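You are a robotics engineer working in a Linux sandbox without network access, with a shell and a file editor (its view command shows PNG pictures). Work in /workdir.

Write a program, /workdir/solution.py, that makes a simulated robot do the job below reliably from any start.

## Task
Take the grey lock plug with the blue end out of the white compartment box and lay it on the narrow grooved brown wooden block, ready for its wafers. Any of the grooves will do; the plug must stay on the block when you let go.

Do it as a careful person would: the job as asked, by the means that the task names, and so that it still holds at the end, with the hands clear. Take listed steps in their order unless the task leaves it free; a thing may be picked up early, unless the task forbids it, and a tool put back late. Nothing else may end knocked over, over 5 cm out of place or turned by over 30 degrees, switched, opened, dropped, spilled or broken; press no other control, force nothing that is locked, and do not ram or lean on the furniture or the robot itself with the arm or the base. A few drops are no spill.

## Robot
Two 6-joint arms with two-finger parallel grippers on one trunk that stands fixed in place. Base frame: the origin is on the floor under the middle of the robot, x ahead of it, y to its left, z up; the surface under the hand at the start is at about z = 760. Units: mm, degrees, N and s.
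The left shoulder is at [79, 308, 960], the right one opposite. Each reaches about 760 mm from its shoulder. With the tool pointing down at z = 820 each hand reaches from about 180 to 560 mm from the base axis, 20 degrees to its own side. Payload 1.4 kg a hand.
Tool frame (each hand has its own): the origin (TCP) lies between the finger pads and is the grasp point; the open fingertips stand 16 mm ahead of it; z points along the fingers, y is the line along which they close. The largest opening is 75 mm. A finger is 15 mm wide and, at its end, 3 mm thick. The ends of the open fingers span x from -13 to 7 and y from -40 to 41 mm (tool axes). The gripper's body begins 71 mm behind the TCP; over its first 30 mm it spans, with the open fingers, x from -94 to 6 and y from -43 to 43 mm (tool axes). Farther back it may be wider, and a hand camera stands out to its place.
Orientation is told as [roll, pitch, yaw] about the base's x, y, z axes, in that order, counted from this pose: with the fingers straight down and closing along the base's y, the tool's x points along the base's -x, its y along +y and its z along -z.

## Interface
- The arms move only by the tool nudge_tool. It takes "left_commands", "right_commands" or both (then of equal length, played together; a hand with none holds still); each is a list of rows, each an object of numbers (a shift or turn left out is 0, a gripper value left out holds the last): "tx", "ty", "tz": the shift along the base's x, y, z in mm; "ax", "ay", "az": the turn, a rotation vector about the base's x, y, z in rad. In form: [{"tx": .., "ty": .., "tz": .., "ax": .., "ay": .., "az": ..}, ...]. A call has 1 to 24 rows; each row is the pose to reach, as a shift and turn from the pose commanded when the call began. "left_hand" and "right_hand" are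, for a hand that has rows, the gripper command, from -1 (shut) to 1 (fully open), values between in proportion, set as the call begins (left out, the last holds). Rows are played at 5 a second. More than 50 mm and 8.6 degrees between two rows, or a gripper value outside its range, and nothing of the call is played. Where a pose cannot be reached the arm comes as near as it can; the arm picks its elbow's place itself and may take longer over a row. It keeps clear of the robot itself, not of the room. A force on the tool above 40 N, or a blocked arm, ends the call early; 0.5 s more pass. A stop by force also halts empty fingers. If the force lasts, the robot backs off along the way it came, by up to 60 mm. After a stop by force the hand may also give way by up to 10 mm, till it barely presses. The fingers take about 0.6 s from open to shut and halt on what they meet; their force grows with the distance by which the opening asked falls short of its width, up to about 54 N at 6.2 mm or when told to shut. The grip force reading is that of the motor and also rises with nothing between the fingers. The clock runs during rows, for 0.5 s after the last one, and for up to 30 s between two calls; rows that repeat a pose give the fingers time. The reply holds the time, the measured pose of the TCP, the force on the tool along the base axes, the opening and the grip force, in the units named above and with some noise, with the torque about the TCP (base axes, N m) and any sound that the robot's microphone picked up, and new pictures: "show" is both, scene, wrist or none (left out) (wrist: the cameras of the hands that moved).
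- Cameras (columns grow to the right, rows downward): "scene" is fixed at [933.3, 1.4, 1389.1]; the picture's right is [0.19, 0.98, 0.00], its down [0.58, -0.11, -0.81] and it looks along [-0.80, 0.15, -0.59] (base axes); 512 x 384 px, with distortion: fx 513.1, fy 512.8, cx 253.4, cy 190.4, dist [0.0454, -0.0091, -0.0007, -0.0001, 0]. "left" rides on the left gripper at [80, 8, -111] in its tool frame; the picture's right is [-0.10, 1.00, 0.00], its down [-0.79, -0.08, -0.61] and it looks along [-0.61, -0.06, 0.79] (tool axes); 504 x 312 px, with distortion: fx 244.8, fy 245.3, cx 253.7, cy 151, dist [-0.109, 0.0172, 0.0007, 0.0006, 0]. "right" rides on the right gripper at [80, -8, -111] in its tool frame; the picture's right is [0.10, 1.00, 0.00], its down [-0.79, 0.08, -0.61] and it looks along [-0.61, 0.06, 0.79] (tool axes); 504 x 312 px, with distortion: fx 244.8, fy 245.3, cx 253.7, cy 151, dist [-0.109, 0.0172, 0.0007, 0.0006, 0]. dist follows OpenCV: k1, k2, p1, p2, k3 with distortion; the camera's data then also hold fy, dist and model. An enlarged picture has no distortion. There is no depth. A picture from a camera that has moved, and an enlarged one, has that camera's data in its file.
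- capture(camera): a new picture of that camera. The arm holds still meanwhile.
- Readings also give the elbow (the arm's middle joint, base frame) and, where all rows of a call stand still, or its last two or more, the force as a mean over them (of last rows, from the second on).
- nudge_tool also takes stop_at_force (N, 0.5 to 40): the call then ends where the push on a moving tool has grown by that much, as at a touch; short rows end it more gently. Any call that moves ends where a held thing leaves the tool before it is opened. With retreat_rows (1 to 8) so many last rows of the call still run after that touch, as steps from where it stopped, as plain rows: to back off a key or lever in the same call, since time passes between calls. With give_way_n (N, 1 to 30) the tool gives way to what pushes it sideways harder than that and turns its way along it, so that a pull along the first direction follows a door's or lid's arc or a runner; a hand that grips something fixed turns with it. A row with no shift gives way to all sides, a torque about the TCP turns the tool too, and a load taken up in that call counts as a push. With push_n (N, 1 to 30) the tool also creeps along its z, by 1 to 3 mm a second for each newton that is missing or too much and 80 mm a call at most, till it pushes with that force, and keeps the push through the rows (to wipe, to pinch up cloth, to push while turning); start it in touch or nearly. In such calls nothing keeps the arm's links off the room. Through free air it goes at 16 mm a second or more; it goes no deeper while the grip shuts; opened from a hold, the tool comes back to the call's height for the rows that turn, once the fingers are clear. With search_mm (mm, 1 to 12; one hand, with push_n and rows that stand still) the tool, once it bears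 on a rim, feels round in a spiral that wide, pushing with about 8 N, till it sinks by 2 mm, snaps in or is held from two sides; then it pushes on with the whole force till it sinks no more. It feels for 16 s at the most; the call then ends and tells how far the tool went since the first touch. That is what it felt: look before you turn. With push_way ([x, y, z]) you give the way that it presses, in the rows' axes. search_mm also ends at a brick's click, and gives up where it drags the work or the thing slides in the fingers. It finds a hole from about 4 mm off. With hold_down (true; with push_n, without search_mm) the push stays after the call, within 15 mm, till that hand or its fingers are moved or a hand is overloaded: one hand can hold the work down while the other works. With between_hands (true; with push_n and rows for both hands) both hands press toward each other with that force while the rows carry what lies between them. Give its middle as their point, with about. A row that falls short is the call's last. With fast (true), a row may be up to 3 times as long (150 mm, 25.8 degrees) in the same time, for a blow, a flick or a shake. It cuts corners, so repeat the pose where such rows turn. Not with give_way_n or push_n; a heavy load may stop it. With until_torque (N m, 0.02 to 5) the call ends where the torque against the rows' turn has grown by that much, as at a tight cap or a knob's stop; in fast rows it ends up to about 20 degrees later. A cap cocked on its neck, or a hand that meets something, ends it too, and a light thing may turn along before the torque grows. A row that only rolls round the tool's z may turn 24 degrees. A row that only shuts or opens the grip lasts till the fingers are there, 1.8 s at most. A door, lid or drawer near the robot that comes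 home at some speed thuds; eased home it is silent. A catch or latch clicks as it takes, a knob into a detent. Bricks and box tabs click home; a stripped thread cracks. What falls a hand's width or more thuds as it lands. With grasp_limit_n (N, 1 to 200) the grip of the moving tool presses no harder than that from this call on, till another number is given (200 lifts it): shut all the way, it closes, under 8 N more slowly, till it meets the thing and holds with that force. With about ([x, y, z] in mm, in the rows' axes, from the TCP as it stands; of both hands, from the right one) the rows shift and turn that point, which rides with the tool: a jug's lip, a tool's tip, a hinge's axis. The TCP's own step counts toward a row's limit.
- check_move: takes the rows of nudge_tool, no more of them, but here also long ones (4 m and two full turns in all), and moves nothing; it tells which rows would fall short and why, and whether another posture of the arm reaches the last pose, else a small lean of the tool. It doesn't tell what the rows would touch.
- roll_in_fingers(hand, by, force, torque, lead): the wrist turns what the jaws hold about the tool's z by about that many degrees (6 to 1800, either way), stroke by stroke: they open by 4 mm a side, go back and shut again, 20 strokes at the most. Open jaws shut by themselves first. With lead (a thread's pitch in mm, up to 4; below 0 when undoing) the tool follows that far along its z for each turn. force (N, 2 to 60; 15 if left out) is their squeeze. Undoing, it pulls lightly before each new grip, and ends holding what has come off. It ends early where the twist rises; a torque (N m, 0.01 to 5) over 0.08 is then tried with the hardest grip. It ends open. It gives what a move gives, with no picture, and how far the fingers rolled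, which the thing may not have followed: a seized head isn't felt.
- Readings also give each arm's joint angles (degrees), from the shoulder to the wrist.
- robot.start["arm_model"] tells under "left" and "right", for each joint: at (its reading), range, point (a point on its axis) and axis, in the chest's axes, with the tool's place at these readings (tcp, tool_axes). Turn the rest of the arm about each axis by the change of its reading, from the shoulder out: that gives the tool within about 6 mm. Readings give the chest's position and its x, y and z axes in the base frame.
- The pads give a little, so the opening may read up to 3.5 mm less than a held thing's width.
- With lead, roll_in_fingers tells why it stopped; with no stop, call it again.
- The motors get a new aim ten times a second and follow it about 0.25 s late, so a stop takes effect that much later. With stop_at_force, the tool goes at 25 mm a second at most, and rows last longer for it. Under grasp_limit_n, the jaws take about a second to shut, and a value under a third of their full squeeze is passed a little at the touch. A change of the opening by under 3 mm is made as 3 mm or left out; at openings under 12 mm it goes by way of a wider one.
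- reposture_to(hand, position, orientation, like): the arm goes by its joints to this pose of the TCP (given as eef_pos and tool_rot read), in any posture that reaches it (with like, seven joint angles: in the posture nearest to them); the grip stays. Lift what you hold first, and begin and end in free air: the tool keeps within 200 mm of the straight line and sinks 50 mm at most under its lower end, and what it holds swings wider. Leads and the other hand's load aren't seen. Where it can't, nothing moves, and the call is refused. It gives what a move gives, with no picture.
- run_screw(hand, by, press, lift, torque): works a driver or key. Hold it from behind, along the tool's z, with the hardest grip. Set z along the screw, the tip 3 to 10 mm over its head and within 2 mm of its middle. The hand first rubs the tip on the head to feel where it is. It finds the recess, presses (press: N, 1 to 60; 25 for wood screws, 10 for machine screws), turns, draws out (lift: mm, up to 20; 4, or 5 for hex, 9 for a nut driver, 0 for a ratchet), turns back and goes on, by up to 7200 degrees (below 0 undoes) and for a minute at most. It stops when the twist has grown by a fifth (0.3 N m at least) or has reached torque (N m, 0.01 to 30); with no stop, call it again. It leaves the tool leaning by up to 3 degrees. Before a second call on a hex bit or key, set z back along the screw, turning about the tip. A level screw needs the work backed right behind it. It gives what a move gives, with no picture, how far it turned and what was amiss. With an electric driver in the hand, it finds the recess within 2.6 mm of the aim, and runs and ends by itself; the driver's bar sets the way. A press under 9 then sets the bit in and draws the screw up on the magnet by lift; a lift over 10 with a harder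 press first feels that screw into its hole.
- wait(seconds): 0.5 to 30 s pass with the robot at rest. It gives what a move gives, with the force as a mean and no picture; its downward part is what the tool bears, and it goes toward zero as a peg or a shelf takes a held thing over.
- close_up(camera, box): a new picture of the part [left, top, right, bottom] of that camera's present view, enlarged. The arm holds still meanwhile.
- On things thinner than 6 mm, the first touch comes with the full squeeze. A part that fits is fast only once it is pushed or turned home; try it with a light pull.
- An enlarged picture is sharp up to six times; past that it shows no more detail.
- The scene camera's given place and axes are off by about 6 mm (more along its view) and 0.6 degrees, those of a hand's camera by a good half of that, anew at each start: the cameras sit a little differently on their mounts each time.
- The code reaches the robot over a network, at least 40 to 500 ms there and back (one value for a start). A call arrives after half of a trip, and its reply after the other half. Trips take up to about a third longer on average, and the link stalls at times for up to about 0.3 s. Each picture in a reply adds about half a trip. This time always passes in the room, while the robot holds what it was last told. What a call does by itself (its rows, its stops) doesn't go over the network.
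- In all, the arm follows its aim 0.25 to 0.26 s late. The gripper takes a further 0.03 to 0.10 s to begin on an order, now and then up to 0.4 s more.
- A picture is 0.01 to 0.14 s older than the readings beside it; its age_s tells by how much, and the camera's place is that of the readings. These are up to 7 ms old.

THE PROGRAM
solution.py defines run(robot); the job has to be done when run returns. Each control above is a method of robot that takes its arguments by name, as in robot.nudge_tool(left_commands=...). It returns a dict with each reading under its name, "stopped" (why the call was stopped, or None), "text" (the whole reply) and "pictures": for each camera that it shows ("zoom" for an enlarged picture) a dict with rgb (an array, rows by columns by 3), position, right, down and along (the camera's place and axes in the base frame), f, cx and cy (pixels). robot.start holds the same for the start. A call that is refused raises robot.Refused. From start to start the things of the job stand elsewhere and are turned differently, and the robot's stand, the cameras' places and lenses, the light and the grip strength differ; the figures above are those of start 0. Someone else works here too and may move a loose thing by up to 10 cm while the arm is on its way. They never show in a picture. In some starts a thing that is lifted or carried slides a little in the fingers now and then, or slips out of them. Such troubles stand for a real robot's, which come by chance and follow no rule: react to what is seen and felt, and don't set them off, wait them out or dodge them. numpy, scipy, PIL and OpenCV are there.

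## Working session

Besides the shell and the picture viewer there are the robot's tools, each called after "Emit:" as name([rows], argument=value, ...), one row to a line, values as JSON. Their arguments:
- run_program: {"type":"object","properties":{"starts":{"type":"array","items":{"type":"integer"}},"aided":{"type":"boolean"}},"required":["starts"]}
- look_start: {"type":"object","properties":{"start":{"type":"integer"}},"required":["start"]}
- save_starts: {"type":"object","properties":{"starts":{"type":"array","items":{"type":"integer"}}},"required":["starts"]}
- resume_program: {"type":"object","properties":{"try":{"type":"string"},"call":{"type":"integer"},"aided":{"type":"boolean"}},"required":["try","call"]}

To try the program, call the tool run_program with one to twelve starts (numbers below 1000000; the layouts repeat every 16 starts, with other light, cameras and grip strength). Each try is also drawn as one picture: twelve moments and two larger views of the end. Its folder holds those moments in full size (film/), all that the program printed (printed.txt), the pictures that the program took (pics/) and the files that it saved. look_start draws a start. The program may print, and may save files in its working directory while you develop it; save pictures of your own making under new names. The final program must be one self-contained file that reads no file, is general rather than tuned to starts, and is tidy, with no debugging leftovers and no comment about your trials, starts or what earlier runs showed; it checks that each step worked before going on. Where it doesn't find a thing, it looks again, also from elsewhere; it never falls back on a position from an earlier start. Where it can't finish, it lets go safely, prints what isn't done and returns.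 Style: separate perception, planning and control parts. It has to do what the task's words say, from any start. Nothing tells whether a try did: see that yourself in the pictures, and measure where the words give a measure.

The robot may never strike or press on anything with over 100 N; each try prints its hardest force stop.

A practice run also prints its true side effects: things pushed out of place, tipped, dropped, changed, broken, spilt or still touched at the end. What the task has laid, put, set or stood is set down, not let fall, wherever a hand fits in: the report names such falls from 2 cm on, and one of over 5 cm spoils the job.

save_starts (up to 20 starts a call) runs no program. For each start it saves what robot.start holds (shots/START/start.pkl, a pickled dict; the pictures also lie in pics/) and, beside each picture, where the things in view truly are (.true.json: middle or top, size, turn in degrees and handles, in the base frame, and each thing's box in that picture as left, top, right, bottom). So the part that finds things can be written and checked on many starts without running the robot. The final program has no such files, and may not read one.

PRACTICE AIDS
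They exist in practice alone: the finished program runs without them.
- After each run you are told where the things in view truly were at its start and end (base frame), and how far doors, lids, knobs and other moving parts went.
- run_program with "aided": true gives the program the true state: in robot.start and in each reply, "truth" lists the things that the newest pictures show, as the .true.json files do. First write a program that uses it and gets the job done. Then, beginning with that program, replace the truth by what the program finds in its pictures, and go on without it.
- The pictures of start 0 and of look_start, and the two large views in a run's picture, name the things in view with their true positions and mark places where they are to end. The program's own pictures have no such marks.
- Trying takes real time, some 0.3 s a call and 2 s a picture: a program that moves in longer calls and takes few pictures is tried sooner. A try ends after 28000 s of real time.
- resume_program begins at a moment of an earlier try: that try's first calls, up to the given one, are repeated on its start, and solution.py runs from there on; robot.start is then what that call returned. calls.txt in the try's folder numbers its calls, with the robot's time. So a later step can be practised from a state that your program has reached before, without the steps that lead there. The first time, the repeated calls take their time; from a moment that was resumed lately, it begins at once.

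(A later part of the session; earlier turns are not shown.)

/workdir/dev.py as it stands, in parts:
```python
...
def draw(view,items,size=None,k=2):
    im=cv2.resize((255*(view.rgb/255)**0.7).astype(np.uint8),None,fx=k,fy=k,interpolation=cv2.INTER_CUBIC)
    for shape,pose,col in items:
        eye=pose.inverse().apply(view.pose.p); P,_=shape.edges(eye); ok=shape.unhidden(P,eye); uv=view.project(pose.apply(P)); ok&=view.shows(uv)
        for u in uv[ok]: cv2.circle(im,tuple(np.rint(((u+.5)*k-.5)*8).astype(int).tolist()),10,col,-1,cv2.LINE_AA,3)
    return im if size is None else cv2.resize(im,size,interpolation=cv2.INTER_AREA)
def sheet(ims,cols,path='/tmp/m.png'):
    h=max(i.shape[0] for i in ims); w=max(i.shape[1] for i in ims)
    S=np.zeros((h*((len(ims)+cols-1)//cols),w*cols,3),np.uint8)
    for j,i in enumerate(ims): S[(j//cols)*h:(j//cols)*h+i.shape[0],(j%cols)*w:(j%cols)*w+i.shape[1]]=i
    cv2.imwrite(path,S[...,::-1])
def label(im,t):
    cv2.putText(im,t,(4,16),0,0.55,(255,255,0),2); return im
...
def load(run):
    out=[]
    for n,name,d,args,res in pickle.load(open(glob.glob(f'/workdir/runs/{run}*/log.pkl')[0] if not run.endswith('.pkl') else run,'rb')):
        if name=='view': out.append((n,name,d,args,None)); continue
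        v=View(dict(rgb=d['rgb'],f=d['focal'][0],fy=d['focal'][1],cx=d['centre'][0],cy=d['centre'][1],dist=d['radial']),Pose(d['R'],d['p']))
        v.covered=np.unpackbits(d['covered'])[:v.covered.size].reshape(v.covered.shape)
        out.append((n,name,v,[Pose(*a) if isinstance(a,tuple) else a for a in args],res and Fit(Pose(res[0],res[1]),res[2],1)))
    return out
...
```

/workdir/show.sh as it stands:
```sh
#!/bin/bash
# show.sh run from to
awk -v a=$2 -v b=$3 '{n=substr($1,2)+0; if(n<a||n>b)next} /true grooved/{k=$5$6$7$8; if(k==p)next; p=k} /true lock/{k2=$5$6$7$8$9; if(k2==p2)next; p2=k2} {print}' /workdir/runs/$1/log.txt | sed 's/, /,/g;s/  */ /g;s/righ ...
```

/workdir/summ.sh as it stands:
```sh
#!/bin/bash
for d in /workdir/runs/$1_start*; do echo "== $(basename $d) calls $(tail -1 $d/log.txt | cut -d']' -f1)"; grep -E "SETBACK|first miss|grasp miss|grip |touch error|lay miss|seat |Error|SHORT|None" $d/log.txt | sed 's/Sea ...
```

Emit:
run_program(starts=[33,45,47,48,58,60,62,56])

```text
start 33: the program ran to its end; ended at 85 s after 61 calls; force stops 0; side effects: none; picture: runs/020_start33/film.png
truly, at the start (base frame, mm): lock plug middle [450.0, 48.0, 770.0], turned -135.0 degrees; grooved block middle [380.0, -40.0, 769.0], turned 110.0 degrees; key pair middle [313.0, -147.0, 779.0], turned 83.0 degrees; key ring middle [301.0, -179.0, 774.0], turned to -40.8 degrees (shut -150.0, open 150.0); key ring middle [302.0, -155.0, 769.0], turned to -28.9 degrees (shut -150.0, open 150.0); key pair middle [267.0, -156.0, 769.0], turned -168.0 degrees; second key middle [323.0, -152.0, 769.0], turned to 51.1 degrees (shut -150.0, open 150.0); key pair middle [349.0, -192.0, 785.0], turned 157.0 degrees; second key middle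 [285.0, -196.0, 771.0], turned to 9.0 degrees (shut -150.0, open 150.0); key middle [333.0, -157.0, 763.0], turned -38.0 degrees; key middle [273.0, -165.0, 763.0], turned 166.0 degrees; second key middle [352.0, -248.0, 794.0], turned to 47.5 degrees (shut -150.0, open 150.0); second key middle [300.0, -218.0, 771.0], turned to 0.5 degrees (shut -150.0, open 150.0); key middle [318.0, -216.0, 767.0], turned -108.0 degrees; second key middle [334.0, -224.0, 775.0], turned to -29.4 degrees (shut -150.0, open 150.0); second key middle [362.0, -229.0, 784.0], turned to 19.4 degrees (shut -150.0, open 150.0)
truly, at the end (base frame, mm): lock plug middle [377.0, -36.0, 778.0], turned -71.0 degrees; grooved block middle [379.0, -40.0, 769.0], turned 109.0 degrees; high-window wafer middle [361.0, 53.0, 763.0], turned 36.0 degrees; high-window wafer middle [382.0, 56.0, 762.0], turned 60.0 degrees; high-window wafer middle [363.0, 56.0, 762.0], turned 71.0 degrees; high-window wafer middle [371.0, 58.0, 762.0], turned 83.0 degrees; key pair middle [361.0, -126.0, 764.0], turned 131.0 degrees; high-window wafer middle [371.0, 64.0, 765.0], turned 43.0 degrees; high-window wafer middle [387.0, 63.0, 763.0], turned -136.0 degrees; high-window wafer middle [363.0, 62.0, 761.0], turned -4.0 degrees; high-window wafer middle [382.0, 66.0, 763.0], turned -161.0 degrees; high-window wafer middle [376.0, 65.0, 762.0], turned -107.0 degrees; high-window wafer middle [364.0, 69.0, 763.0], turned -9.0 degrees; high-window wafer middle [380.0, 72.0, 764.0], turned 103.0 degrees; high-window wafer middle [352.0, 69.0, 763.0], turned -29.0 degrees; high-window wafer middle [358.0, 69.0, 762.0], turned 4.0 degrees
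truly, parts that move: key ring turns from -150 (shut) to 150 (open) degrees: -40.8 at the start, -40.8 to -40.8 on the way, -40.8 at the end; key ring turns from -150 (shut) to 150 (open) degrees: -28.9 at the start, -28.9 to -28.9 on the way, -28.9 at the end; second key turns from -150 (shut) to 150 (open) degrees: 51.1 at the start, 51.1 to 51.1 on the way, 51.1 at the end; second key turns from -150 (shut) to 150 (open) degrees: 9 at the start, 9 to 9 on the way, 9 at the end; second key turns from -150 (shut) to 150 (open) degrees: 47.5 at the start, 47.5 to 47.5 on the way, 47.5 at the end; second key turns from -150 (shut) to 150 (open) degrees: 0.5 at the start, 0.5 to 0.5 on the way, 0.5 at the end; second key turns from -150 (shut) to 150 (open) degrees: -29.4 at the start, -29.4 to -29.4 on the way, -29.4 at the end; second key turns from -150 (shut) to 150 (open) degrees: 19.4 at the start, 19.4 to 19.4 on the way, 19.4 at the end

start 45: the program ran to its end; ended at 76 s after 54 calls; force stops 0; side effects: none; picture: runs/020_start45/film.png
truly, at the start (base frame, mm): lock plug middle [450.0, 48.0, 770.0], turned -135.0 degrees; grooved block middle [305.0, 23.0, 770.0], turned -177.0 degrees; key middle [269.0, -63.0, 763.0], turned 65.0 degrees; key pair middle [266.0, -156.0, 769.0], turned -168.0 degrees; key pair middle [313.0, -147.0, 779.0], turned 83.0 degrees; key ring middle [302.0, -155.0, 769.0], turned to -28.9 degrees (shut -150.0, open 150.0); key middle [206.0, -106.0, 763.0], turned 15.0 degrees; second key middle [323.0, -153.0, 769.0], turned to 51.1 degrees (shut -150.0, open 150.0); key ring middle [301.0, -179.0, 774.0], turned to -40.8 degrees (shut -150.0, open 150.0); key middle [333.0, -157.0, 763.0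], turned -38.0 degrees; key middle [273.0, -165.0, 763.0], turned 166.0 degrees; second key middle [285.0, -196.0, 771.0], turned to 9.0 degrees (shut -150.0, open 150.0); key pair middle [361.0, -126.0, 764.0], turned 131.0 degrees; high-window wafer middle [358.0, 96.0, 761.0], turned 22.0 degrees; key pair middle [349.0, -192.0, 785.0], turned 156.0 degrees; high-window wafer middle [381.0, 95.0, 762.0], turned 0.0 degrees
truly, at the end (base frame, mm): lock plug middle [304.0, 21.0, 779.0], turned 2.0 degrees; grooved block middle [305.0, 22.0, 770.0], turned -178.0 degrees; high-window wafer middle [361.0, 52.0, 763.0], turned 36.0 degrees; high-window wafer middle [352.0, 69.0, 763.0], turned -29.0 degrees; high-window wafer middle [363.0, 56.0, 762.0], turned 71.0 degrees; high-window wafer middle [358.0, 69.0, 762.0], turned 4.0 degrees; high-window wafer middle [363.0, 62.0, 761.0], turned -4.0 degrees; high-window wafer middle [356.0, 75.0, 763.0], turned -85.0 degrees; high-window wafer middle [347.0, 78.0, 761.0], turned -141.0 degrees; high-window wafer middle [364.0, 69.0, 763.0], turned -9.0 degrees; high-window wafer middle [371.0, 58.0, 762.0], turned 83.0 degrees; high-window wafer middle [371.0, 64.0, 765.0], turned 43.0 degrees; high-window wafer middle [366.0, 74.0, 763.0], turned 20.0 degrees; high-window wafer middle [382.0, 56.0, 762.0], turned 60.0 degrees; high-window wafer middle [376.0, 65.0, 762.0], turned -107.0 degrees; high-window wafer middle [356.0, 87.0, 761.0], turned -142.0 degrees
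truly, parts that move: key ring turns from -150 (shut) to 150 (open) degrees: -28.9 at the start, -28.9 to -28.9 on the way, -28.9 at the end; second key turns from -150 (shut) to 150 (open) degrees: 51.1 at the start, 51.1 to 51.1 on the way, 51.1 at the end; key ring turns from -150 (shut) to 150 (open) degrees: -40.8 at the start, -40.8 to -40.8 on the way, -40.8 at the end; second key turns from -150 (shut) to 150 (open) degrees: 9 at the start, 9 to 9 on the way, 9 at the end; key ring turns from -150 (shut) to 150 (open) degrees: -39.6 at the start, -39.6 to -39.6 on the way, -39.6 at the end

start 47: the program ran to its end; ended at 62 s after 51 calls; force stops 0; side effects: none; picture: runs/020_start47/film.png
truly, at the start (base frame, mm): lock plug middle [450.0, -23.0, 770.0], turned -135.0 degrees; grooved block middle [402.0, -159.0, 769.0], turned -125.0 degrees; key pair middle [313.0, -218.0, 779.0], turned 83.0 degrees; key middle [269.0, -133.0, 763.0], turned 65.0 degrees; key pair middle [267.0, -227.0, 769.0], turned -168.0 degrees; second key middle [323.0, -223.0, 769.0], turned to 51.1 degrees (shut -150.0, open 150.0); key ring middle [301.0, -250.0, 774.0], turned to -40.8 degrees (shut -150.0, open 150.0); key middle [333.0, -228.0, 763.0], turned -38.0 degrees; key middle [273.0, -236.0, 763.0], turned 166.0 degrees; key pair middle [349.0, -263.0, 785.0], turned 157.0 degrees; second key middle [285.0, -267.0, 771.0], turned to 9.0 degrees (shut -150.0, open 150.0); key pair middle [362.0, -197.0, 764.0], turned 131.0 degrees; key middle [206.0, -176.0, 763.0], turned 15.0 degrees; key middle [318.0, -286.0, 767.0], turned -108.0 degrees; second key middle [300.0, -289.0, 771.0], turned to 0.5 degrees (shut -150.0, open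 150.0); key ring middle [384.0, -274.0, 781.0], turned to 17.8 degrees (shut -150.0, open 150.0)
truly, at the end (base frame, mm): lock plug middle [403.0, -160.0, 778.0], turned -125.0 degrees; grooved block middle [403.0, -159.0, 769.0], turned -125.0 degrees; key pair middle [362.0, -197.0, 764.0], turned 131.0 degrees; key ring middle [378.0, -227.0, 764.0], turned to -39.6 degrees (shut -150.0, open 150.0); second key middle [393.0, -257.0, 769.0], turned to 24.1 degrees (shut -150.0, open 150.0); second key middle [384.0, -249.0, 763.0], turned to 32.5 degrees (shut -150.0, open 150.0); key pair middle [349.0, -263.0, 785.0], turned 157.0 degrees; second key middle [323.0, -223.0, 769.0], turned to 51.1 degrees (shut -150.0, open 150.0); key ring middle [384.0, -274.0, 781.0], turned to 17.8 degrees (shut -150.0, open 150.0); second key middle [407.0, -276.0, 779.0], turned to 1.8 degrees (shut -150.0, open 150.0); key pair middle [313.0, -218.0, 779.0], turned 83.0 degrees; key middle [333.0, -228.0, 763.0], turned -38.0 degrees; key ring middle [403.0, -278.0, 769.0], turned to -35.6 degrees (shut -150.0, open 150.0); key ring middle [302.0, -226.0, 769.0], turned to -28.9 degrees (shut -150.0, open 150.0); second key middle [425.0, -289.0, 775.0], turned to 39.9 degrees (shut -150.0, open 150.0); key ring middle [301.0, -250.0, 774.0], turned to -40.8 degrees (shut -150.0, open 150.0)
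truly, parts that move: second key turns from -150 (shut) to 150 (open) degrees: 51.1 at the start, 51.1 to 51.1 on the way, 51.1 at the end; key ring turns from -150 (shut) to 150 (open) degrees: -40.8 at the start, -40.8 to -40.8 on the way, -40.8 at the end; second key turns from -150 (shut) to 150 (open) degrees: 9 at the start, 9 to 9 on the way, 9 at the end; second key turns from -150 (shut) to 150 (open) degrees: 0.5 at the start, 0.5 to 0.5 on the way, 0.5 at the end; key ring turns from -150 (shut) to 150 (open) degrees: 17.8 at the start, 17.8 to 17.8 on the way, 17.8 at the end; key ring turns from -150 (shut) to 150 (open) degrees: -28.9 at the start, -28.9 to -28.9 on the way, -28.9 at the end; key ring turns from -150 (shut) to 150 (open) degrees: -39.6 at the start, -39.6 to -39.6 on the way, -39.6 at the end; second key turns from -150 (shut) to 150 (open) degrees: 32.5 at the start, 32.5 to 32.5 on the way, 32.5 at the end

start 48: the program ran to its end; ended at 78 s after 64 calls; force stops 0; side effects: none; picture: runs/020_start48/film.png
truly, at the start (base frame, mm): lock plug middle [380.0, -23.0, 770.0], turned -135.0 degrees; grooved block middle [288.0, -125.0, 769.0], turned 31.0 degrees; second key middle [336.0, -276.0, 779.0], turned to 1.8 degrees (shut -150.0, open 150.0); key ring middle [313.0, -274.0, 781.0], turned to 17.8 degrees (shut -150.0, open 150.0); second key middle [354.0, -289.0, 775.0], turned to 39.9 degrees (shut -150.0, open 150.0); key pair middle [279.0, -263.0, 785.0], turned 156.0 degrees; second key middle [322.0, -257.0, 769.0], turned to 24.1 degrees (shut -150.0, open 150.0); key middle [386.0, -307.0, 770.0], turned -69.0 degrees; key ring middle [348.0, -311.0, 776.0], turned to -6.4 degrees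 (shut -150.0, open 150.0); second key middle [369.0, -281.0, 763.0], turned to -2.8 degrees (shut -150.0, open 150.0); key ring middle [307.0, -227.0, 764.0], turned to -39.6 degrees (shut -150.0, open 150.0); second key middle [314.0, -249.0, 763.0], turned to 32.5 degrees (shut -150.0, open 150.0); key ring middle [306.0, -318.0, 788.0], turned to -6.8 degrees (shut -150.0, open 150.0); second key middle [291.0, -300.0, 784.0], turned to 19.4 degrees (shut -150.0, open 150.0); key pair middle [355.0, -305.0, 768.0], turned -38.0 degrees; key pair middle [313.0, -292.0, 777.0], turned 67.0 degrees
truly, at the end (base frame, mm): lock plug middle [290.0, -123.0, 778.0], turned -149.0 degrees; grooved block middle [288.0, -125.0, 769.0], turned 31.0 degrees; key pair middle [291.0, -197.0, 764.0], turned 131.0 degrees; key middle [198.0, -133.0, 763.0], turned 65.0 degrees; second key middle [252.0, -223.0, 769.0], turned to 51.1 degrees (shut -150.0, open 150.0); key pair middle [242.0, -218.0, 779.0], turned 83.0 degrees; key middle [262.0, -228.0, 763.0], turned -38.0 degrees; key ring middle [307.0, -227.0, 764.0], turned to -39.6 degrees (shut -150.0, open 150.0); key ring middle [231.0, -226.0, 769.0], turned to -28.9 degrees (shut -150.0, open 150.0); key pair middle [196.0, -227.0, 769.0], turned -168.0 degrees; key pair middle [279.0, -263.0, 785.0], turned 156.0 degrees; second key middle [314.0, -249.0, 763.0], turned to 32.5 degrees (shut -150.0, open 150.0); key ring middle [230.0, -250.0, 774.0], turned to -40.8 degrees (shut -150.0, open 150.0); second key middle [322.0, -257.0, 769.0], turned to 24.1 degrees (shut -150.0, open 150.0); key middle [202.0, -236.0, 763.0], turned 166.0 degrees; second key middle [336.0, -276.0, 779.0], turned to 1.8 degrees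 (shut -150.0, open 150.0)
truly, parts that move: second key turns from -150 (shut) to 150 (open) degrees: 1.8 at the start, 1.8 to 1.8 on the way, 1.8 at the end; key ring turns from -150 (shut) to 150 (open) degrees: 17.8 at the start, 17.8 to 17.8 on the way, 17.8 at the end; second key turns from -150 (shut) to 150 (open) degrees: 39.9 at the start, 39.9 to 39.9 on the way, 39.9 at the end; second key turns from -150 (shut) to 150 (open) degrees: 24.1 at the start, 24.1 to 24.1 on the way, 24.1 at the end; key ring turns from -150 (shut) to 150 (open) degrees: -6.4 at the start, -6.4 to -6.4 on the way, -6.4 at the end; second key turns from -150 (shut) to 150 (open) degrees: -2.8 at the start, -2.8 to -2.8 on the way, -2.8 at the end; key ring turns from -150 (shut) to 150 (open) degrees: -39.6 at the start, -39.6 to -39.6 on the way, -39.6 at the end; second key turns from -150 (shut) to 150 (open) degrees: 32.5 at the start, 32.5 to 32.5 on the way, 32.5 at the end

start 58: the program ran to its end; ended at 47 s after 51 calls; force stops 0; side effects: none; picture: runs/020_start58/film.png
truly, at the start (base frame, mm): lock plug middle [450.0, 48.0, 770.0], turned -135.0 degrees; grooved block middle [383.0, -53.0, 769.0], turned 176.0 degrees; key pair middle [313.0, -147.0, 779.0], turned 83.0 degrees; second key middle [323.0, -153.0, 769.0], turned to 51.1 degrees (shut -150.0, open 150.0); key ring middle [302.0, -155.0, 769.0], turned to -28.9 degrees (shut -150.0, open 150.0); key pair middle [266.0, -156.0, 769.0], turned -168.0 degrees; key ring middle [301.0, -179.0, 774.0], turned to -40.8 degrees (shut -150.0, open 150.0); key middle [333.0, -157.0, 763.0], turned -38.0 degrees; key pair middle [349.0, -192.0, 785.0], turned 156.0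 degrees; key middle [273.0, -165.0, 763.0], turned 166.0 degrees; key middle [269.0, -63.0, 763.0], turned 65.0 degrees; key pair middle [361.0, -126.0, 764.0], turned 131.0 degrees; second key middle [285.0, -196.0, 771.0], turned to 9.0 degrees (shut -150.0, open 150.0); key ring middle [378.0, -157.0, 764.0], turned to -39.6 degrees (shut -150.0, open 150.0); key ring middle [384.0, -203.0, 781.0], turned to 17.8 degrees (shut -150.0, open 150.0); key middle [318.0, -216.0, 767.0], turned -108.0 degrees
truly, at the end (base frame, mm): lock plug middle [383.0, -54.0, 778.0], turned -4.0 degrees; grooved block middle [383.0, -53.0, 769.0], turned 176.0 degrees; key pair middle [361.0, -126.0, 764.0], turned 131.0 degrees; key ring middle [378.0, -157.0, 764.0], turned to -39.6 degrees (shut -150.0, open 150.0); second key middle [323.0, -153.0, 769.0], turned to 51.1 degrees (shut -150.0, open 150.0); high-window wafer middle [361.0, 52.0, 763.0], turned 36.0 degrees; key pair middle [313.0, -147.0, 779.0], turned 83.0 degrees; key middle [333.0, -157.0, 763.0], turned -38.0 degrees; high-window wafer middle [382.0, 56.0, 762.0], turned 60.0 degrees; high-window wafer middle [371.0, 58.0, 762.0], turned 83.0 degrees; high-window wafer middle [363.0, 56.0, 762.0], turned 71.0 degrees; high-window wafer middle [371.0, 64.0, 765.0], turned 43.0 degrees; high-window wafer middle [387.0, 63.0, 763.0], turned -136.0 degrees; high-window wafer middle [382.0, 65.0, 763.0], turned -161.0 degrees; key middle [269.0, -63.0, 763.0], turned 65.0 degrees; high-window wafer middle [376.0, 65.0, 762.0], turned -107.0 degrees
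truly, parts that move: second key turns from -150 (shut) to 150 (open) degrees: 51.1 at the start, 51.1 to 51.1 on the way, 51.1 at the end; key ring turns from -150 (shut) to 150 (open) degrees: -28.9 at the start, -28.9 to -28.9 on the way, -28.9 at the end; key ring turns from -150 (shut) to 150 (open) degrees: -40.8 at the start, -40.8 to -40.8 on the way, -40.8 at the end; second key turns from -150 (shut) to 150 (open) degrees: 9 at the start, 9 to 9 on the way, 9 at the end; key ring turns from -150 (shut) to 150 (open) degrees: -39.6 at the start, -39.6 to -39.6 on the way, -39.6 at the end; key ring turns from -150 (shut) to 150 (open) degrees: 17.8 at the start, 17.8 to 17.8 on the way, 17.8 at the end; key ring turns from -150 (shut) to 150 (open) degrees: -39.6 at the start, -39.6 to -39.6 on the way, -39.6 at the end; second key turns from -150 (shut) to 150 (open) degrees: 51.1 at the start, 51.1 to 51.1 on the way, 51.1 at the end

start 60: the program ran to its end; ended at 61 s after 51 calls; force stops 0; side effects: none; picture: runs/020_start60/film.png
truly, at the start (base frame, mm): lock plug middle [415.0, 12.0, 770.0], turned -135.0 degrees; grooved block middle [217.0, -59.0, 769.0], turned -47.0 degrees; key pair middle [314.0, -228.0, 785.0], turned 156.0 degrees; key ring middle [348.0, -239.0, 781.0], turned to 17.8 degrees (shut -150.0, open 150.0); second key middle [372.0, -241.0, 779.0], turned to 1.8 degrees (shut -150.0, open 150.0); second key middle [357.0, -222.0, 769.0], turned to 24.1 degrees (shut -150.0, open 150.0); key ring middle [342.0, -192.0, 764.0], turned to -39.6 degrees (shut -150.0, open 150.0); second key middle [327.0, -265.0, 784.0], turned to 19.4 degrees (shut -150.0, open 150.0); key pair middle [326.0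, -161.0, 764.0], turned 131.0 degrees; second key middle [317.0, -283.0, 794.0], turned to 47.5 degrees (shut -150.0, open 150.0); key pair middle [278.0, -183.0, 779.0], turned 83.0 degrees; second key middle [349.0, -214.0, 763.0], turned to 32.5 degrees (shut -150.0, open 150.0); key ring middle [341.0, -282.0, 788.0], turned to -6.8 degrees (shut -150.0, open 150.0); second key middle [288.0, -188.0, 769.0], turned to 51.1 degrees (shut -150.0, open 150.0); key pair middle [349.0, -257.0, 777.0], turned 67.0 degrees; second key middle [390.0, -254.0, 775.0], turned to 39.9 degrees (shut -150.0, open 150.0)
truly, at the end (base frame, mm): lock plug middle [236.0, -35.0, 778.0], turned -48.0 degrees; grooved block middle [217.0, -59.0, 769.0], turned -47.0 degrees; key middle [234.0, -98.0, 763.0], turned 65.0 degrees; high-window wafer middle [325.0, 17.0, 763.0], turned 36.0 degrees; high-window wafer middle [317.0, 33.0, 763.0], turned -29.0 degrees; high-window wafer middle [327.0, 21.0, 762.0], turned 71.0 degrees; high-window wafer middle [312.0, 42.0, 761.0], turned -141.0 degrees; high-window wafer middle [328.0, 27.0, 761.0], turned -4.0 degrees; high-window wafer middle [320.0, 39.0, 763.0], turned -85.0 degrees; high-window wafer middle [329.0, 34.0, 763.0], turned -9.0 degrees; high-window wafer middle [336.0, 22.0, 762.0], turned 83.0 degrees; high-window wafer middle [336.0, 29.0, 765.0], turned 43.0 degrees; key middle [171.0, -141.0, 763.0], turned 15.0 degrees; high-window wafer middle [331.0, 39.0, 763.0], turned 20.0 degrees; high-window wafer middle [320.0, 52.0, 761.0], turned -142.0 degrees; high-window wafer middle [346.0, 20.0, 762.0], turned 60.0 degrees
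truly, parts that move: key ring turns from -150 (shut) to 150 (open) degrees: 17.8 at the start, 17.8 to 17.8 on the way, 17.8 at the end; second key turns from -150 (shut) to 150 (open) degrees: 1.8 at the start, 1.8 to 1.8 on the way, 1.8 at the end; second key turns from -150 (shut) to 150 (open) degrees: 24.1 at the start, 24.1 to 24.1 on the way, 24.1 at the end; key ring turns from -150 (shut) to 150 (open) degrees: -39.6 at the start, -39.6 to -39.6 on the way, -39.6 at the end; second key turns from -150 (shut) to 150 (open) degrees: 19.4 at the start, 19.4 to 19.4 on the way, 19.4 at the end; second key turns from -150 (shut) to 150 (open) degrees: 47.5 at the start, 47.5 to 47.5 on the way, 47.5 at the end; second key turns from -150 (shut) to 150 (open) degrees: 32.5 at the start, 32.5 to 32.5 on the way, 32.5 at the end; key ring turns from -150 (shut) to 150 (open) degrees: -6.8 at the start, -6.8 to -6.8 on the way, -6.8 at the end

start 62: the program ran to its end; ended at 67 s after 65 calls; force stops 0; side effects: none; picture: runs/020_start62/film.png
truly, at the start (base frame, mm): lock plug middle [450.0, -23.0, 770.0], turned -135.0 degrees; grooved block middle [202.0, -106.0, 771.0], turned -32.0 degrees; key pair middle [313.0, -218.0, 779.0], turned 83.0 degrees; key pair middle [349.0, -263.0, 785.0], turned 156.0 degrees; key ring middle [301.0, -250.0, 774.0], turned to -40.8 degrees (shut -150.0, open 150.0); second key middle [323.0, -223.0, 769.0], turned to 51.1 degrees (shut -150.0, open 150.0); key ring middle [302.0, -226.0, 769.0], turned to -28.9 degrees (shut -150.0, open 150.0); second key middle [352.0, -319.0, 794.0], turned to 47.5 degrees (shut -150.0, open 150.0); key ring middle [384.0, -274.0, 781.0], turned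 to 17.8 degrees (shut -150.0, open 150.0); second key middle [362.0, -300.0, 784.0], turned to 19.4 degrees (shut -150.0, open 150.0); key pair middle [266.0, -227.0, 769.0], turned -168.0 degrees; key middle [333.0, -228.0, 763.0], turned -38.0 degrees; second key middle [334.0, -295.0, 775.0], turned to -29.4 degrees (shut -150.0, open 150.0); second key middle [285.0, -267.0, 771.0], turned to 9.0 degrees (shut -150.0, open 150.0); key ring middle [335.0, -332.0, 793.0], turned to -21.3 degrees (shut -150.0, open 150.0); key middle [318.0, -286.0, 767.0], turned -108.0 degrees
truly, at the end (base frame, mm): lock plug middle [217.0, -79.0, 780.0], turned -32.0 degrees; grooved block middle [203.0, -105.0, 771.0], turned -32.0 degrees; key middle [269.0, -133.0, 763.0], turned 65.0 degrees; key middle [206.0, -176.0, 763.0], turned 15.0 degrees; key pair middle [266.0, -227.0, 769.0], turned -168.0 degrees; high-window wafer middle [352.0, -2.0, 763.0], turned -29.0 degrees; high-window wafer middle [361.0, -18.0, 763.0], turned 36.0 degrees; high-window wafer middle [347.0, 7.0, 761.0], turned -141.0 degrees; high-window wafer middle [356.0, 4.0, 763.0], turned -85.0 degrees; key ring middle [302.0, -226.0, 769.0], turned to -28.9 degrees (shut -150.0, open 150.0); key pair middle [313.0, -218.0, 779.0], turned 83.0 degrees; high-window wafer middle [371.0, -7.0, 765.0], turned 43.0 degrees; high-window wafer middle [366.0, 4.0, 763.0], turned 20.0 degrees; high-window wafer middle [356.0, 16.0, 761.0], turned -142.0 degrees; second key middle [323.0, -223.0, 769.0], turned to 51.1 degrees (shut -150.0, open 150.0); key middle [273.0, -236.0, 763.0], turned 166.0 degrees
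truly, parts that move: key ring turns from -150 (shut) to 150 (open) degrees: -40.8 at the start, -40.8 to -40.8 on the way, -40.8 at the end; second key turns from -150 (shut) to 150 (open) degrees: 51.1 at the start, 51.1 to 51.1 on the way, 51.1 at the end; key ring turns from -150 (shut) to 150 (open) degrees: -28.9 at the start, -28.9 to -28.9 on the way, -28.9 at the end; second key turns from -150 (shut) to 150 (open) degrees: 47.5 at the start, 47.5 to 47.5 on the way, 47.5 at the end; key ring turns from -150 (shut) to 150 (open) degrees: 17.8 at the start, 17.8 to 17.8 on the way, 17.8 at the end; second key turns from -150 (shut) to 150 (open) degrees: 19.4 at the start, 19.4 to 19.4 on the way, 19.4 at the end; second key turns from -150 (shut) to 150 (open) degrees: -29.4 at the start, -29.4 to -29.4 on the way, -29.4 at the end; second key turns from -150 (shut) to 150 (open) degrees: 9 at the start, 9 to 9 on the way, 9 at the end

start 56: the program ran to its end; ended at 59 s after 59 calls; force stops 0; side effects: none; picture: runs/020_start56/film.png
truly, at the start (base frame, mm): lock plug middle [450.0, 48.0, 770.0], turned -135.0 degrees; grooved block middle [412.0, -97.0, 769.0], turned -154.0 degrees; key pair middle [313.0, -147.0, 779.0], turned 83.0 degrees; key ring middle [301.0, -179.0, 774.0], turned to -40.8 degrees (shut -150.0, open 150.0); key ring middle [302.0, -155.0, 769.0], turned to -28.9 degrees (shut -150.0, open 150.0); key pair middle [267.0, -156.0, 769.0], turned -168.0 degrees; second key middle [323.0, -152.0, 769.0], turned to 51.1 degrees (shut -150.0, open 150.0); key pair middle [349.0, -192.0, 785.0], turned 157.0 degrees; second key middle [285.0, -196.0, 771.0], turned to 9.0 degrees (shut -150.0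, open 150.0); key middle [333.0, -157.0, 763.0], turned -38.0 degrees; key middle [273.0, -165.0, 763.0], turned 166.0 degrees; high-window wafer middle [358.0, 96.0, 761.0], turned 22.0 degrees; second key middle [352.0, -248.0, 794.0], turned to 47.5 degrees (shut -150.0, open 150.0); high-window wafer middle [347.0, 78.0, 761.0], turned -141.0 degrees; high-window wafer middle [356.0, 87.0, 761.0], turned -142.0 degrees; high-window wafer middle [356.0, 75.0, 763.0], turned -85.0 degrees
truly, at the end (base frame, mm): lock plug middle [417.0, -97.0, 778.0], turned -154.0 degrees; grooved block middle [414.0, -98.0, 769.0], turned -154.0 degrees; key pair middle [361.0, -126.0, 764.0], turned 131.0 degrees; key ring middle [378.0, -156.0, 764.0], turned to -39.6 degrees (shut -150.0, open 150.0); second key middle [393.0, -187.0, 769.0], turned to 24.1 degrees (shut -150.0, open 150.0); second key middle [384.0, -178.0, 763.0], turned to 32.5 degrees (shut -150.0, open 150.0); second key middle [407.0, -205.0, 779.0], turned to 1.8 degrees (shut -150.0, open 150.0); key ring middle [384.0, -203.0, 781.0], turned to 17.8 degrees (shut -150.0, open 150.0); key pair middle [349.0, -192.0, 785.0], turned 157.0 degrees; second key middle [323.0, -152.0, 769.0], turned to 51.1 degrees (shut -150.0, open 150.0); key pair middle [313.0, -147.0, 779.0], turned 83.0 degrees; key middle [333.0, -157.0, 763.0], turned -38.0 degrees; second key middle [425.0, -218.0, 775.0], turned to 39.9 degrees (shut -150.0, open 150.0); second key middle [440.0, -210.0, 763.0], turned to -2.8 degrees (shut -150.0, open 150.0); key ring middle [302.0, -155.0, 769.0], turned to -28.9 degrees (shut -150.0, open 150.0); second key middle [362.0, -229.0, 784.0], turned to 19.4 degrees (shut -150.0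, open 150.0)
truly, parts that move: key ring turns from -150 (shut) to 150 (open) degrees: -40.8 at the start, -40.8 to -40.8 on the way, -40.8 at the end; key ring turns from -150 (shut) to 150 (open) degrees: -28.9 at the start, -28.9 to -28.9 on the way, -28.9 at the end; second key turns from -150 (shut) to 150 (open) degrees: 51.1 at the start, 51.1 to 51.1 on the way, 51.1 at the end; second key turns from -150 (shut) to 150 (open) degrees: 9 at the start, 9 to 9 on the way, 9 at the end; second key turns from -150 (shut) to 150 (open) degrees: 47.5 at the start, 47.5 to 47.5 on the way, 47.5 at the end; second key turns from -150 (shut) to 150 (open) degrees: 0.5 at the start, 0.5 to 0.5 on the way, 0.5 at the end; second key turns from -150 (shut) to 150 (open) degrees: -29.4 at the start, -29.4 to -29.4 on the way, -29.4 at the end; second key turns from -150 (shut) to 150 (open) degrees: 19.4 at the start, 19.4 to 19.4 on the way, 19.4 at the end
```

```bash
cd /workdir && ./summ.sh 020 900
```

```text
== 020_start33 calls [61
[8] grip  Grip(side=-90, lean=12.0, 0)|[19] first miss [1.5, -3.4, -10.0]|[23] touch error -0.05|[23] grasp miss [-0.3, 0.7, -0.8]|[28] seat  0.0, False, 0, 0)|[39] lay miss [0.5, -0.2, -8.1]|[44] lay miss down [1.7, -1.2, -4.4]|[49] lay miss [-0.9, -0.7, -7.6]|[55] lay miss down [-1.5, -3.7, 1.9]|

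== 020_start45 calls [54
[8] grip  Grip(side=-90, lean=12.0, 0)|[21] first miss [0.8, -4.8, -12.3]|[25] touch error -0.25|[25] grasp miss [1.6, 1.3, -0.6]|[30] seat  0.0, True, 0, 0)|[42] lay miss [-0.7, 0.2, -6.9]|[48] lay miss down [-1.5, -0.7, 1.8]|

== 020_start47 calls [51
[7] grip  Grip(side=-90, lean=12.0, 0)|[22] first miss [0.5, -2.0, -2.6]|[25] touch error -0.58|[25] grasp miss [-0.3, -1.8, -0.1]|[30] seat  0.0, False, 0, 0)|[40] lay miss [-0.6, 0.5, -8.9]|[45] lay miss down [0.1, 2.2, -0.1]|

== 020_start48 calls [64
[7] grip  Grip(side=-90, lean=12.0, 0)|[23] first miss [-1.0, 0.3, -1.9]|[26] touch error -0.63|[26] grasp miss [-0.9, -0.2, -0.8]|[30] seat  0.0, False, 0, 0)|[43] lay miss [-0.3, -0.3, -7.1]|[48] lay miss down [-2.9, -1.3, 3.0]|[53] lay miss [-0.3, 0.9, -8.0]|[58] lay miss down [0.3, -0.8, -0.2]|

== 020_start56 calls [59
[10] grip  Grip(side=-90, lean=12.0, -3)|[27] first miss [1.0, 0.4, -2.1]|[29] touch error 0.23|[29] grasp miss [0.7, 0.7, -0.4]|[34] seat  0.0, False, 0, 0)|[46] lay miss [0.7, 0.1, -8.2]|[53] lay miss down [-0.1, -1.6, 0.2]|

== 020_start58 calls [51
[6] grip  Grip(side=-90, lean=12.0, 0)|[22] first miss [-1.0, -0.6, -1.7]|[24] touch error 0.28|[24] grasp miss [-0.7, -0.9, -0.4]|[29] seat  0.0, False, 0, 0)|[40] lay miss [0.4, 1.2, -7.9]|[45] lay miss down [0.4, 0.8, -0.3]|

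== 020_start60 calls [51
[8] grip  Grip(side=-90, lean=12.0, 0)|[22] first miss [0.7, -0.4, -3.2]|[25] touch error 0.58|[25] grasp miss [1.4, -0.7, -0.5]|[30] seat  -30.0, False, 0, 0)|[40] lay miss [0.3, -0.9, -7.3]|[45] lay miss down [-1.6, -1.6, 1.6]|

== 020_start62 calls [65
[8] grip  Grip(side=-90, lean=12.0, 0)|[23] first miss [0.1, 2.0, -1.0]|[28] touch error -0.98|[28] grasp miss [-0.1, 0.7, -0.9]|[33] seat  0.0, False, 0, 0)|[39] SETBACK the block is out of reach|[45] seat  -30.0, False, 0, 8)|[53] lay miss [0.2, 0.0, -7.9]|[59] lay miss down [0.0, -1.4, -0.8]|
```

View /workdir/runs/020_start33/film.png

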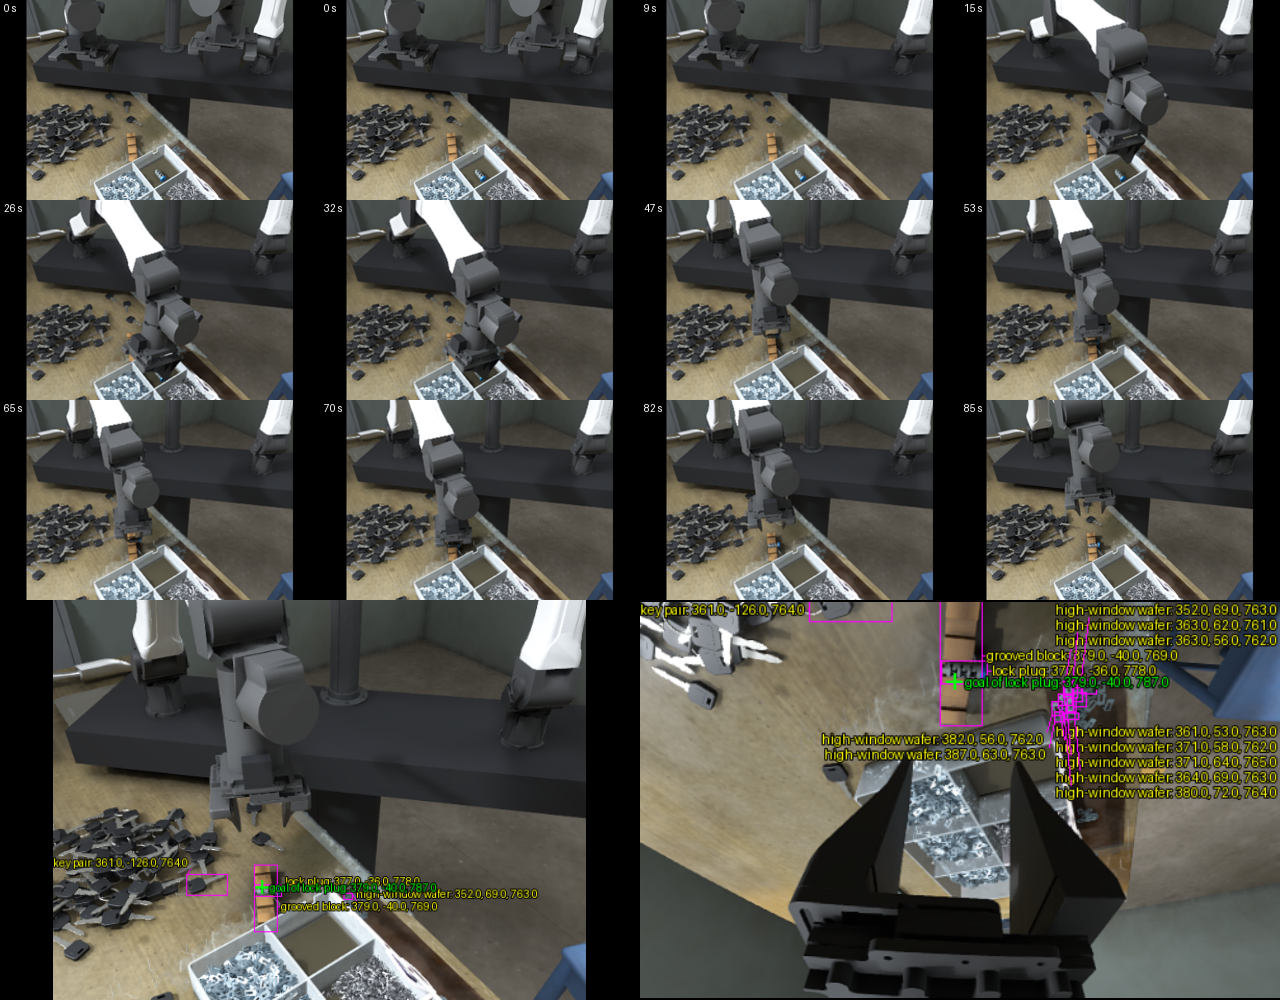

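```bash
cd /workdir && ./show.sh 020_start33 38 70; ls runs/020_start33/pics | tail -8; cat dev.py | head -60
```

```text
[38] mv r n=5 d=[-0.1,0.5,-22.8] -> [372.6,-44.9,803.8] [2.1,-7.4,18.7] F[3.1,0.4,1.6] o=32.3 g=54.8 
[39] mv r n=7 d=[-2.3,0.4,-1.2] -> [369.8,-44.5,802.7] [2.2,-7.5,18.7] F[0.0,0.0,1.4] o=32.3 g=54.2 
[39] lay miss [0.5,-0.2,-8.1]
[40] mv r n=3 d=[0.0,0.0,-7.0] -> [370.4,-43.7,795.8] [2.2,-7.6,18.7] F[2.0,1.0,1.1] o=32.3 g=55.3 
[41] mv r n=3 d=[0.0,0.0,-7.0] -> [370.9,-43.7,794.7] [2.2,-7.7,18.7] F[1.5,0.9,4.9] o=32.3 g=55.0 
[42] mv r n=1 d=[0.0,0.0,6.0] -> [371.2,-43.8,795.0] [2.2,-7.7,18.7] F[0.9,0.5,3.1] o=32.3 g=55.1 
[43] held_plug_in fit 0.68 0.88 [375.9,-41.3,780.7] [4.3,-2.2,108.9]
[43] held [-3.2,-0.1,15.2] [-167.9,0.0,90.0]
[44] block fit 0.68 0.76 [378.0,-43.0,776.4] [2.9,-2.8,108.7]
[44] lay miss down [1.7,-1.2,-4.4]
[45] mv r n=3 d=[5.2,4.7,32.0] -> [370.1,-44.0,814.4] [2.1,-7.2,18.7] F[0.2,-0.7,-3.0] o=32.3 g=55.1 
[46] held_plug_in fit 0.72 0.88 [375.7,-41.2,800.8] [4.8,-2.0,108.9]
[46] held [-3.4,-0.0,15.3] [-167.9,0.0,90.0]
[47] block fit 0.69 0.76 [375.1,-43.1,780.0] [4.5,-3.1,108.9]
[48] mv r n=6 d=[1.2,-0.2,-12.7] -> [376.0,-39.9,815.1] [3.7,-9.5,18.2] F[0.9,1.2,2.2] o=32.0 g=54.7 
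[49] mv r n=6 d=[-4.0,-3.7,-12.4] -> [371.4,-43.1,802.3] [3.0,-7.3,18.4] F[-1.1,0.2,2.8] o=32.0 g=55.2 
[49] lay miss [-0.9,-0.7,-7.6]
[50] mv r n=3 d=[0.0,0.0,-7.0] -> [372.3,-42.5,793.4] [3.1,-7.4,18.4] F[3.1,2.6,1.1] o=32.0 g=55.5 
[51] mv r n=3 d=[0.0,0.0,-7.0] -> [372.0,-42.8,790.8] [3.0,-7.5,18.3] F[-1.9,-0.4,3.1] o=32.0 g=54.8 
[52] mv r n=3 d=[0.0,0.0,-7.0] -> [372.1,-42.7,790.5] [3.1,-7.5,18.3] F[-1.8,-0.6,6.6] o=32.0 g=55.2 
[53] mv r n=1 d=[0.0,0.0,9.2] -> [372.1,-42.5,791.0] [3.1,-7.6,18.3] F[0.2,0.3,2.0] o=32.0 g=54.7 
[54] held_plug_in fit 0.61 0.88 [376.4,-40.3,777.1] [4.5,-3.0,108.7]
[54] held [-3.1,-0.1,14.9] [-167.9,0.0,90.0]
[55] block fit 0.69 0.77 [376.0,-45.6,778.8] [4.3,-3.4,108.6]
[55] lay miss down [-1.5,-3.7,1.9]
[56] mv r n=3 d=[0.0,0.0,0.0] {'': 0.33333333333333326} -> [372.0,-42.8,790.0] [3.2,-7.4,18.3] F[-1.0,0.2,1.9] o=50.0 g=0.0 
[57] mv r n=4 d=[5.2,4.7,45.0] -> [371.5,-42.6,821.9] [3.3,-7.6,18.4] F[0.0,0.0,-1.8] o=50.0 g=0.1 
[58] plug fit 0.73 1.00 [374.5,-38.6,777.2] [0.4,-2.7,108.3]
[59] block fit 0.68 0.82 [374.3,-43.8,779.7] [4.3,-3.0,108.7]
[60] mv r n=4 d=[0.0,0.0,28.1] -> [372.8,-42.0,849.5] [3.2,-7.5,18.3] F[-0.7,-0.3,-2.7] o=50.0 g=0.1 
[61] mv r n=6 d=[0.0,0.0,50.5] -> [373.6,-42.2,901.0] [3.2,-7.5,18.3] F[-4.2,-2.6,-3.5] o=50.0 g=0.1 
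065_zoom.json
065_zoom.png
066_zoom.json
066_zoom.png
070_zoom.json
070_zoom.png
071_zoom.json
071_zoom.png
import glob,pickle,numpy as np,cv2,json,os,sys
SRC=''.join(open(f).read() for f in sorted(glob.glob('/workdir/src/*.py')))
exec(compile(SRC,'SRC','exec'),globals())
def draw(view,items,size=None,k=2):
    im=cv2.resize((255*(view.rgb/255)**0.7).astype(np.uint8),None,fx=k,fy=k,interpolation=cv2.INTER_CUBIC)
    for shape,pose,col in items:
        eye=pose.inverse().apply(view.pose.p); P,_=shape.edges(eye); ok=shape.unhidden(P,eye); uv=view.project(pose.apply(P)); ok&=view.shows(uv)
        for u in uv[ok]: cv2.circle(im,tuple(np.rint(((u+.5)*k-.5)*8).astype(int).tolist()),10,col,-1,cv2.LINE_AA,3)
    return im if size is None else cv2.resize(im,size,interpolation=cv2.INTER_AREA)
def sheet(ims,cols,path='/tmp/m.png'):
    h=max(i.shape[0] for i in ims); w=max(i.shape[1] for i in ims)
    S=np.zeros((h*((len(ims)+cols-1)//cols),w*cols,3),np.uint8)
    for j,i in enumerate(ims): S[(j//cols)*h:(j//cols)*h+i.shape[0],(j%cols)*w:(j%cols)*w+i.shape[1]]=i
    cv2.imwrite(path,S[...,::-1])
def label(im,t):
    cv2.putText(im,t,(4,16),0,0.55,(255,255,0),2); return im
def pic(r): return list(r['pictures'].values())[0]
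def load(run):
    out=[]
    for n,name,d,args,res in pickle.load(open(glob.glob(f'/workdir/runs/{run}*/log.pkl')[0] if not run.endswith('.pkl') else run,'rb')):
        if name=='view': out.append((n,name,d,args,None)); continue
        v=View(dict(rgb=d['rgb'],f=d['focal'][0],fy=d['focal'][1],cx=d['centre'][0],cy=d['centre'][1],dist=d['radial']),Pose(d['R'],d['p']))
        v.covered=np.unpackbits(d['covered'])[:v.covered.size].reshape(v.covered.shape)
        out.append((n,name,v,[Pose(*a) if isinstance(a,tuple) else a for a in args],res and Fit(Pose(res[0],res[1]),res[2],1)))
    return out
def fs(f): return 'None' if not f else f"{f.support:.2f} {f.seen:.2f} {f.pose.p.round(1)} {Rotation.from_matrix(f.pose.R).as_euler('xyz',degrees=True).round(1)}"
```

```bash
cd /workdir && python - <<'EOF'
from dev import *
L=[l for l in load('020_start33') if l[1]!='view' and l[0]>=43]
ims=[label(draw(v,[],(600,372)),f"{n} {name}") for n,name,v,a,r in L]
sheet(ims,2)
print(len(ims))
EOF
```

```text
8
```

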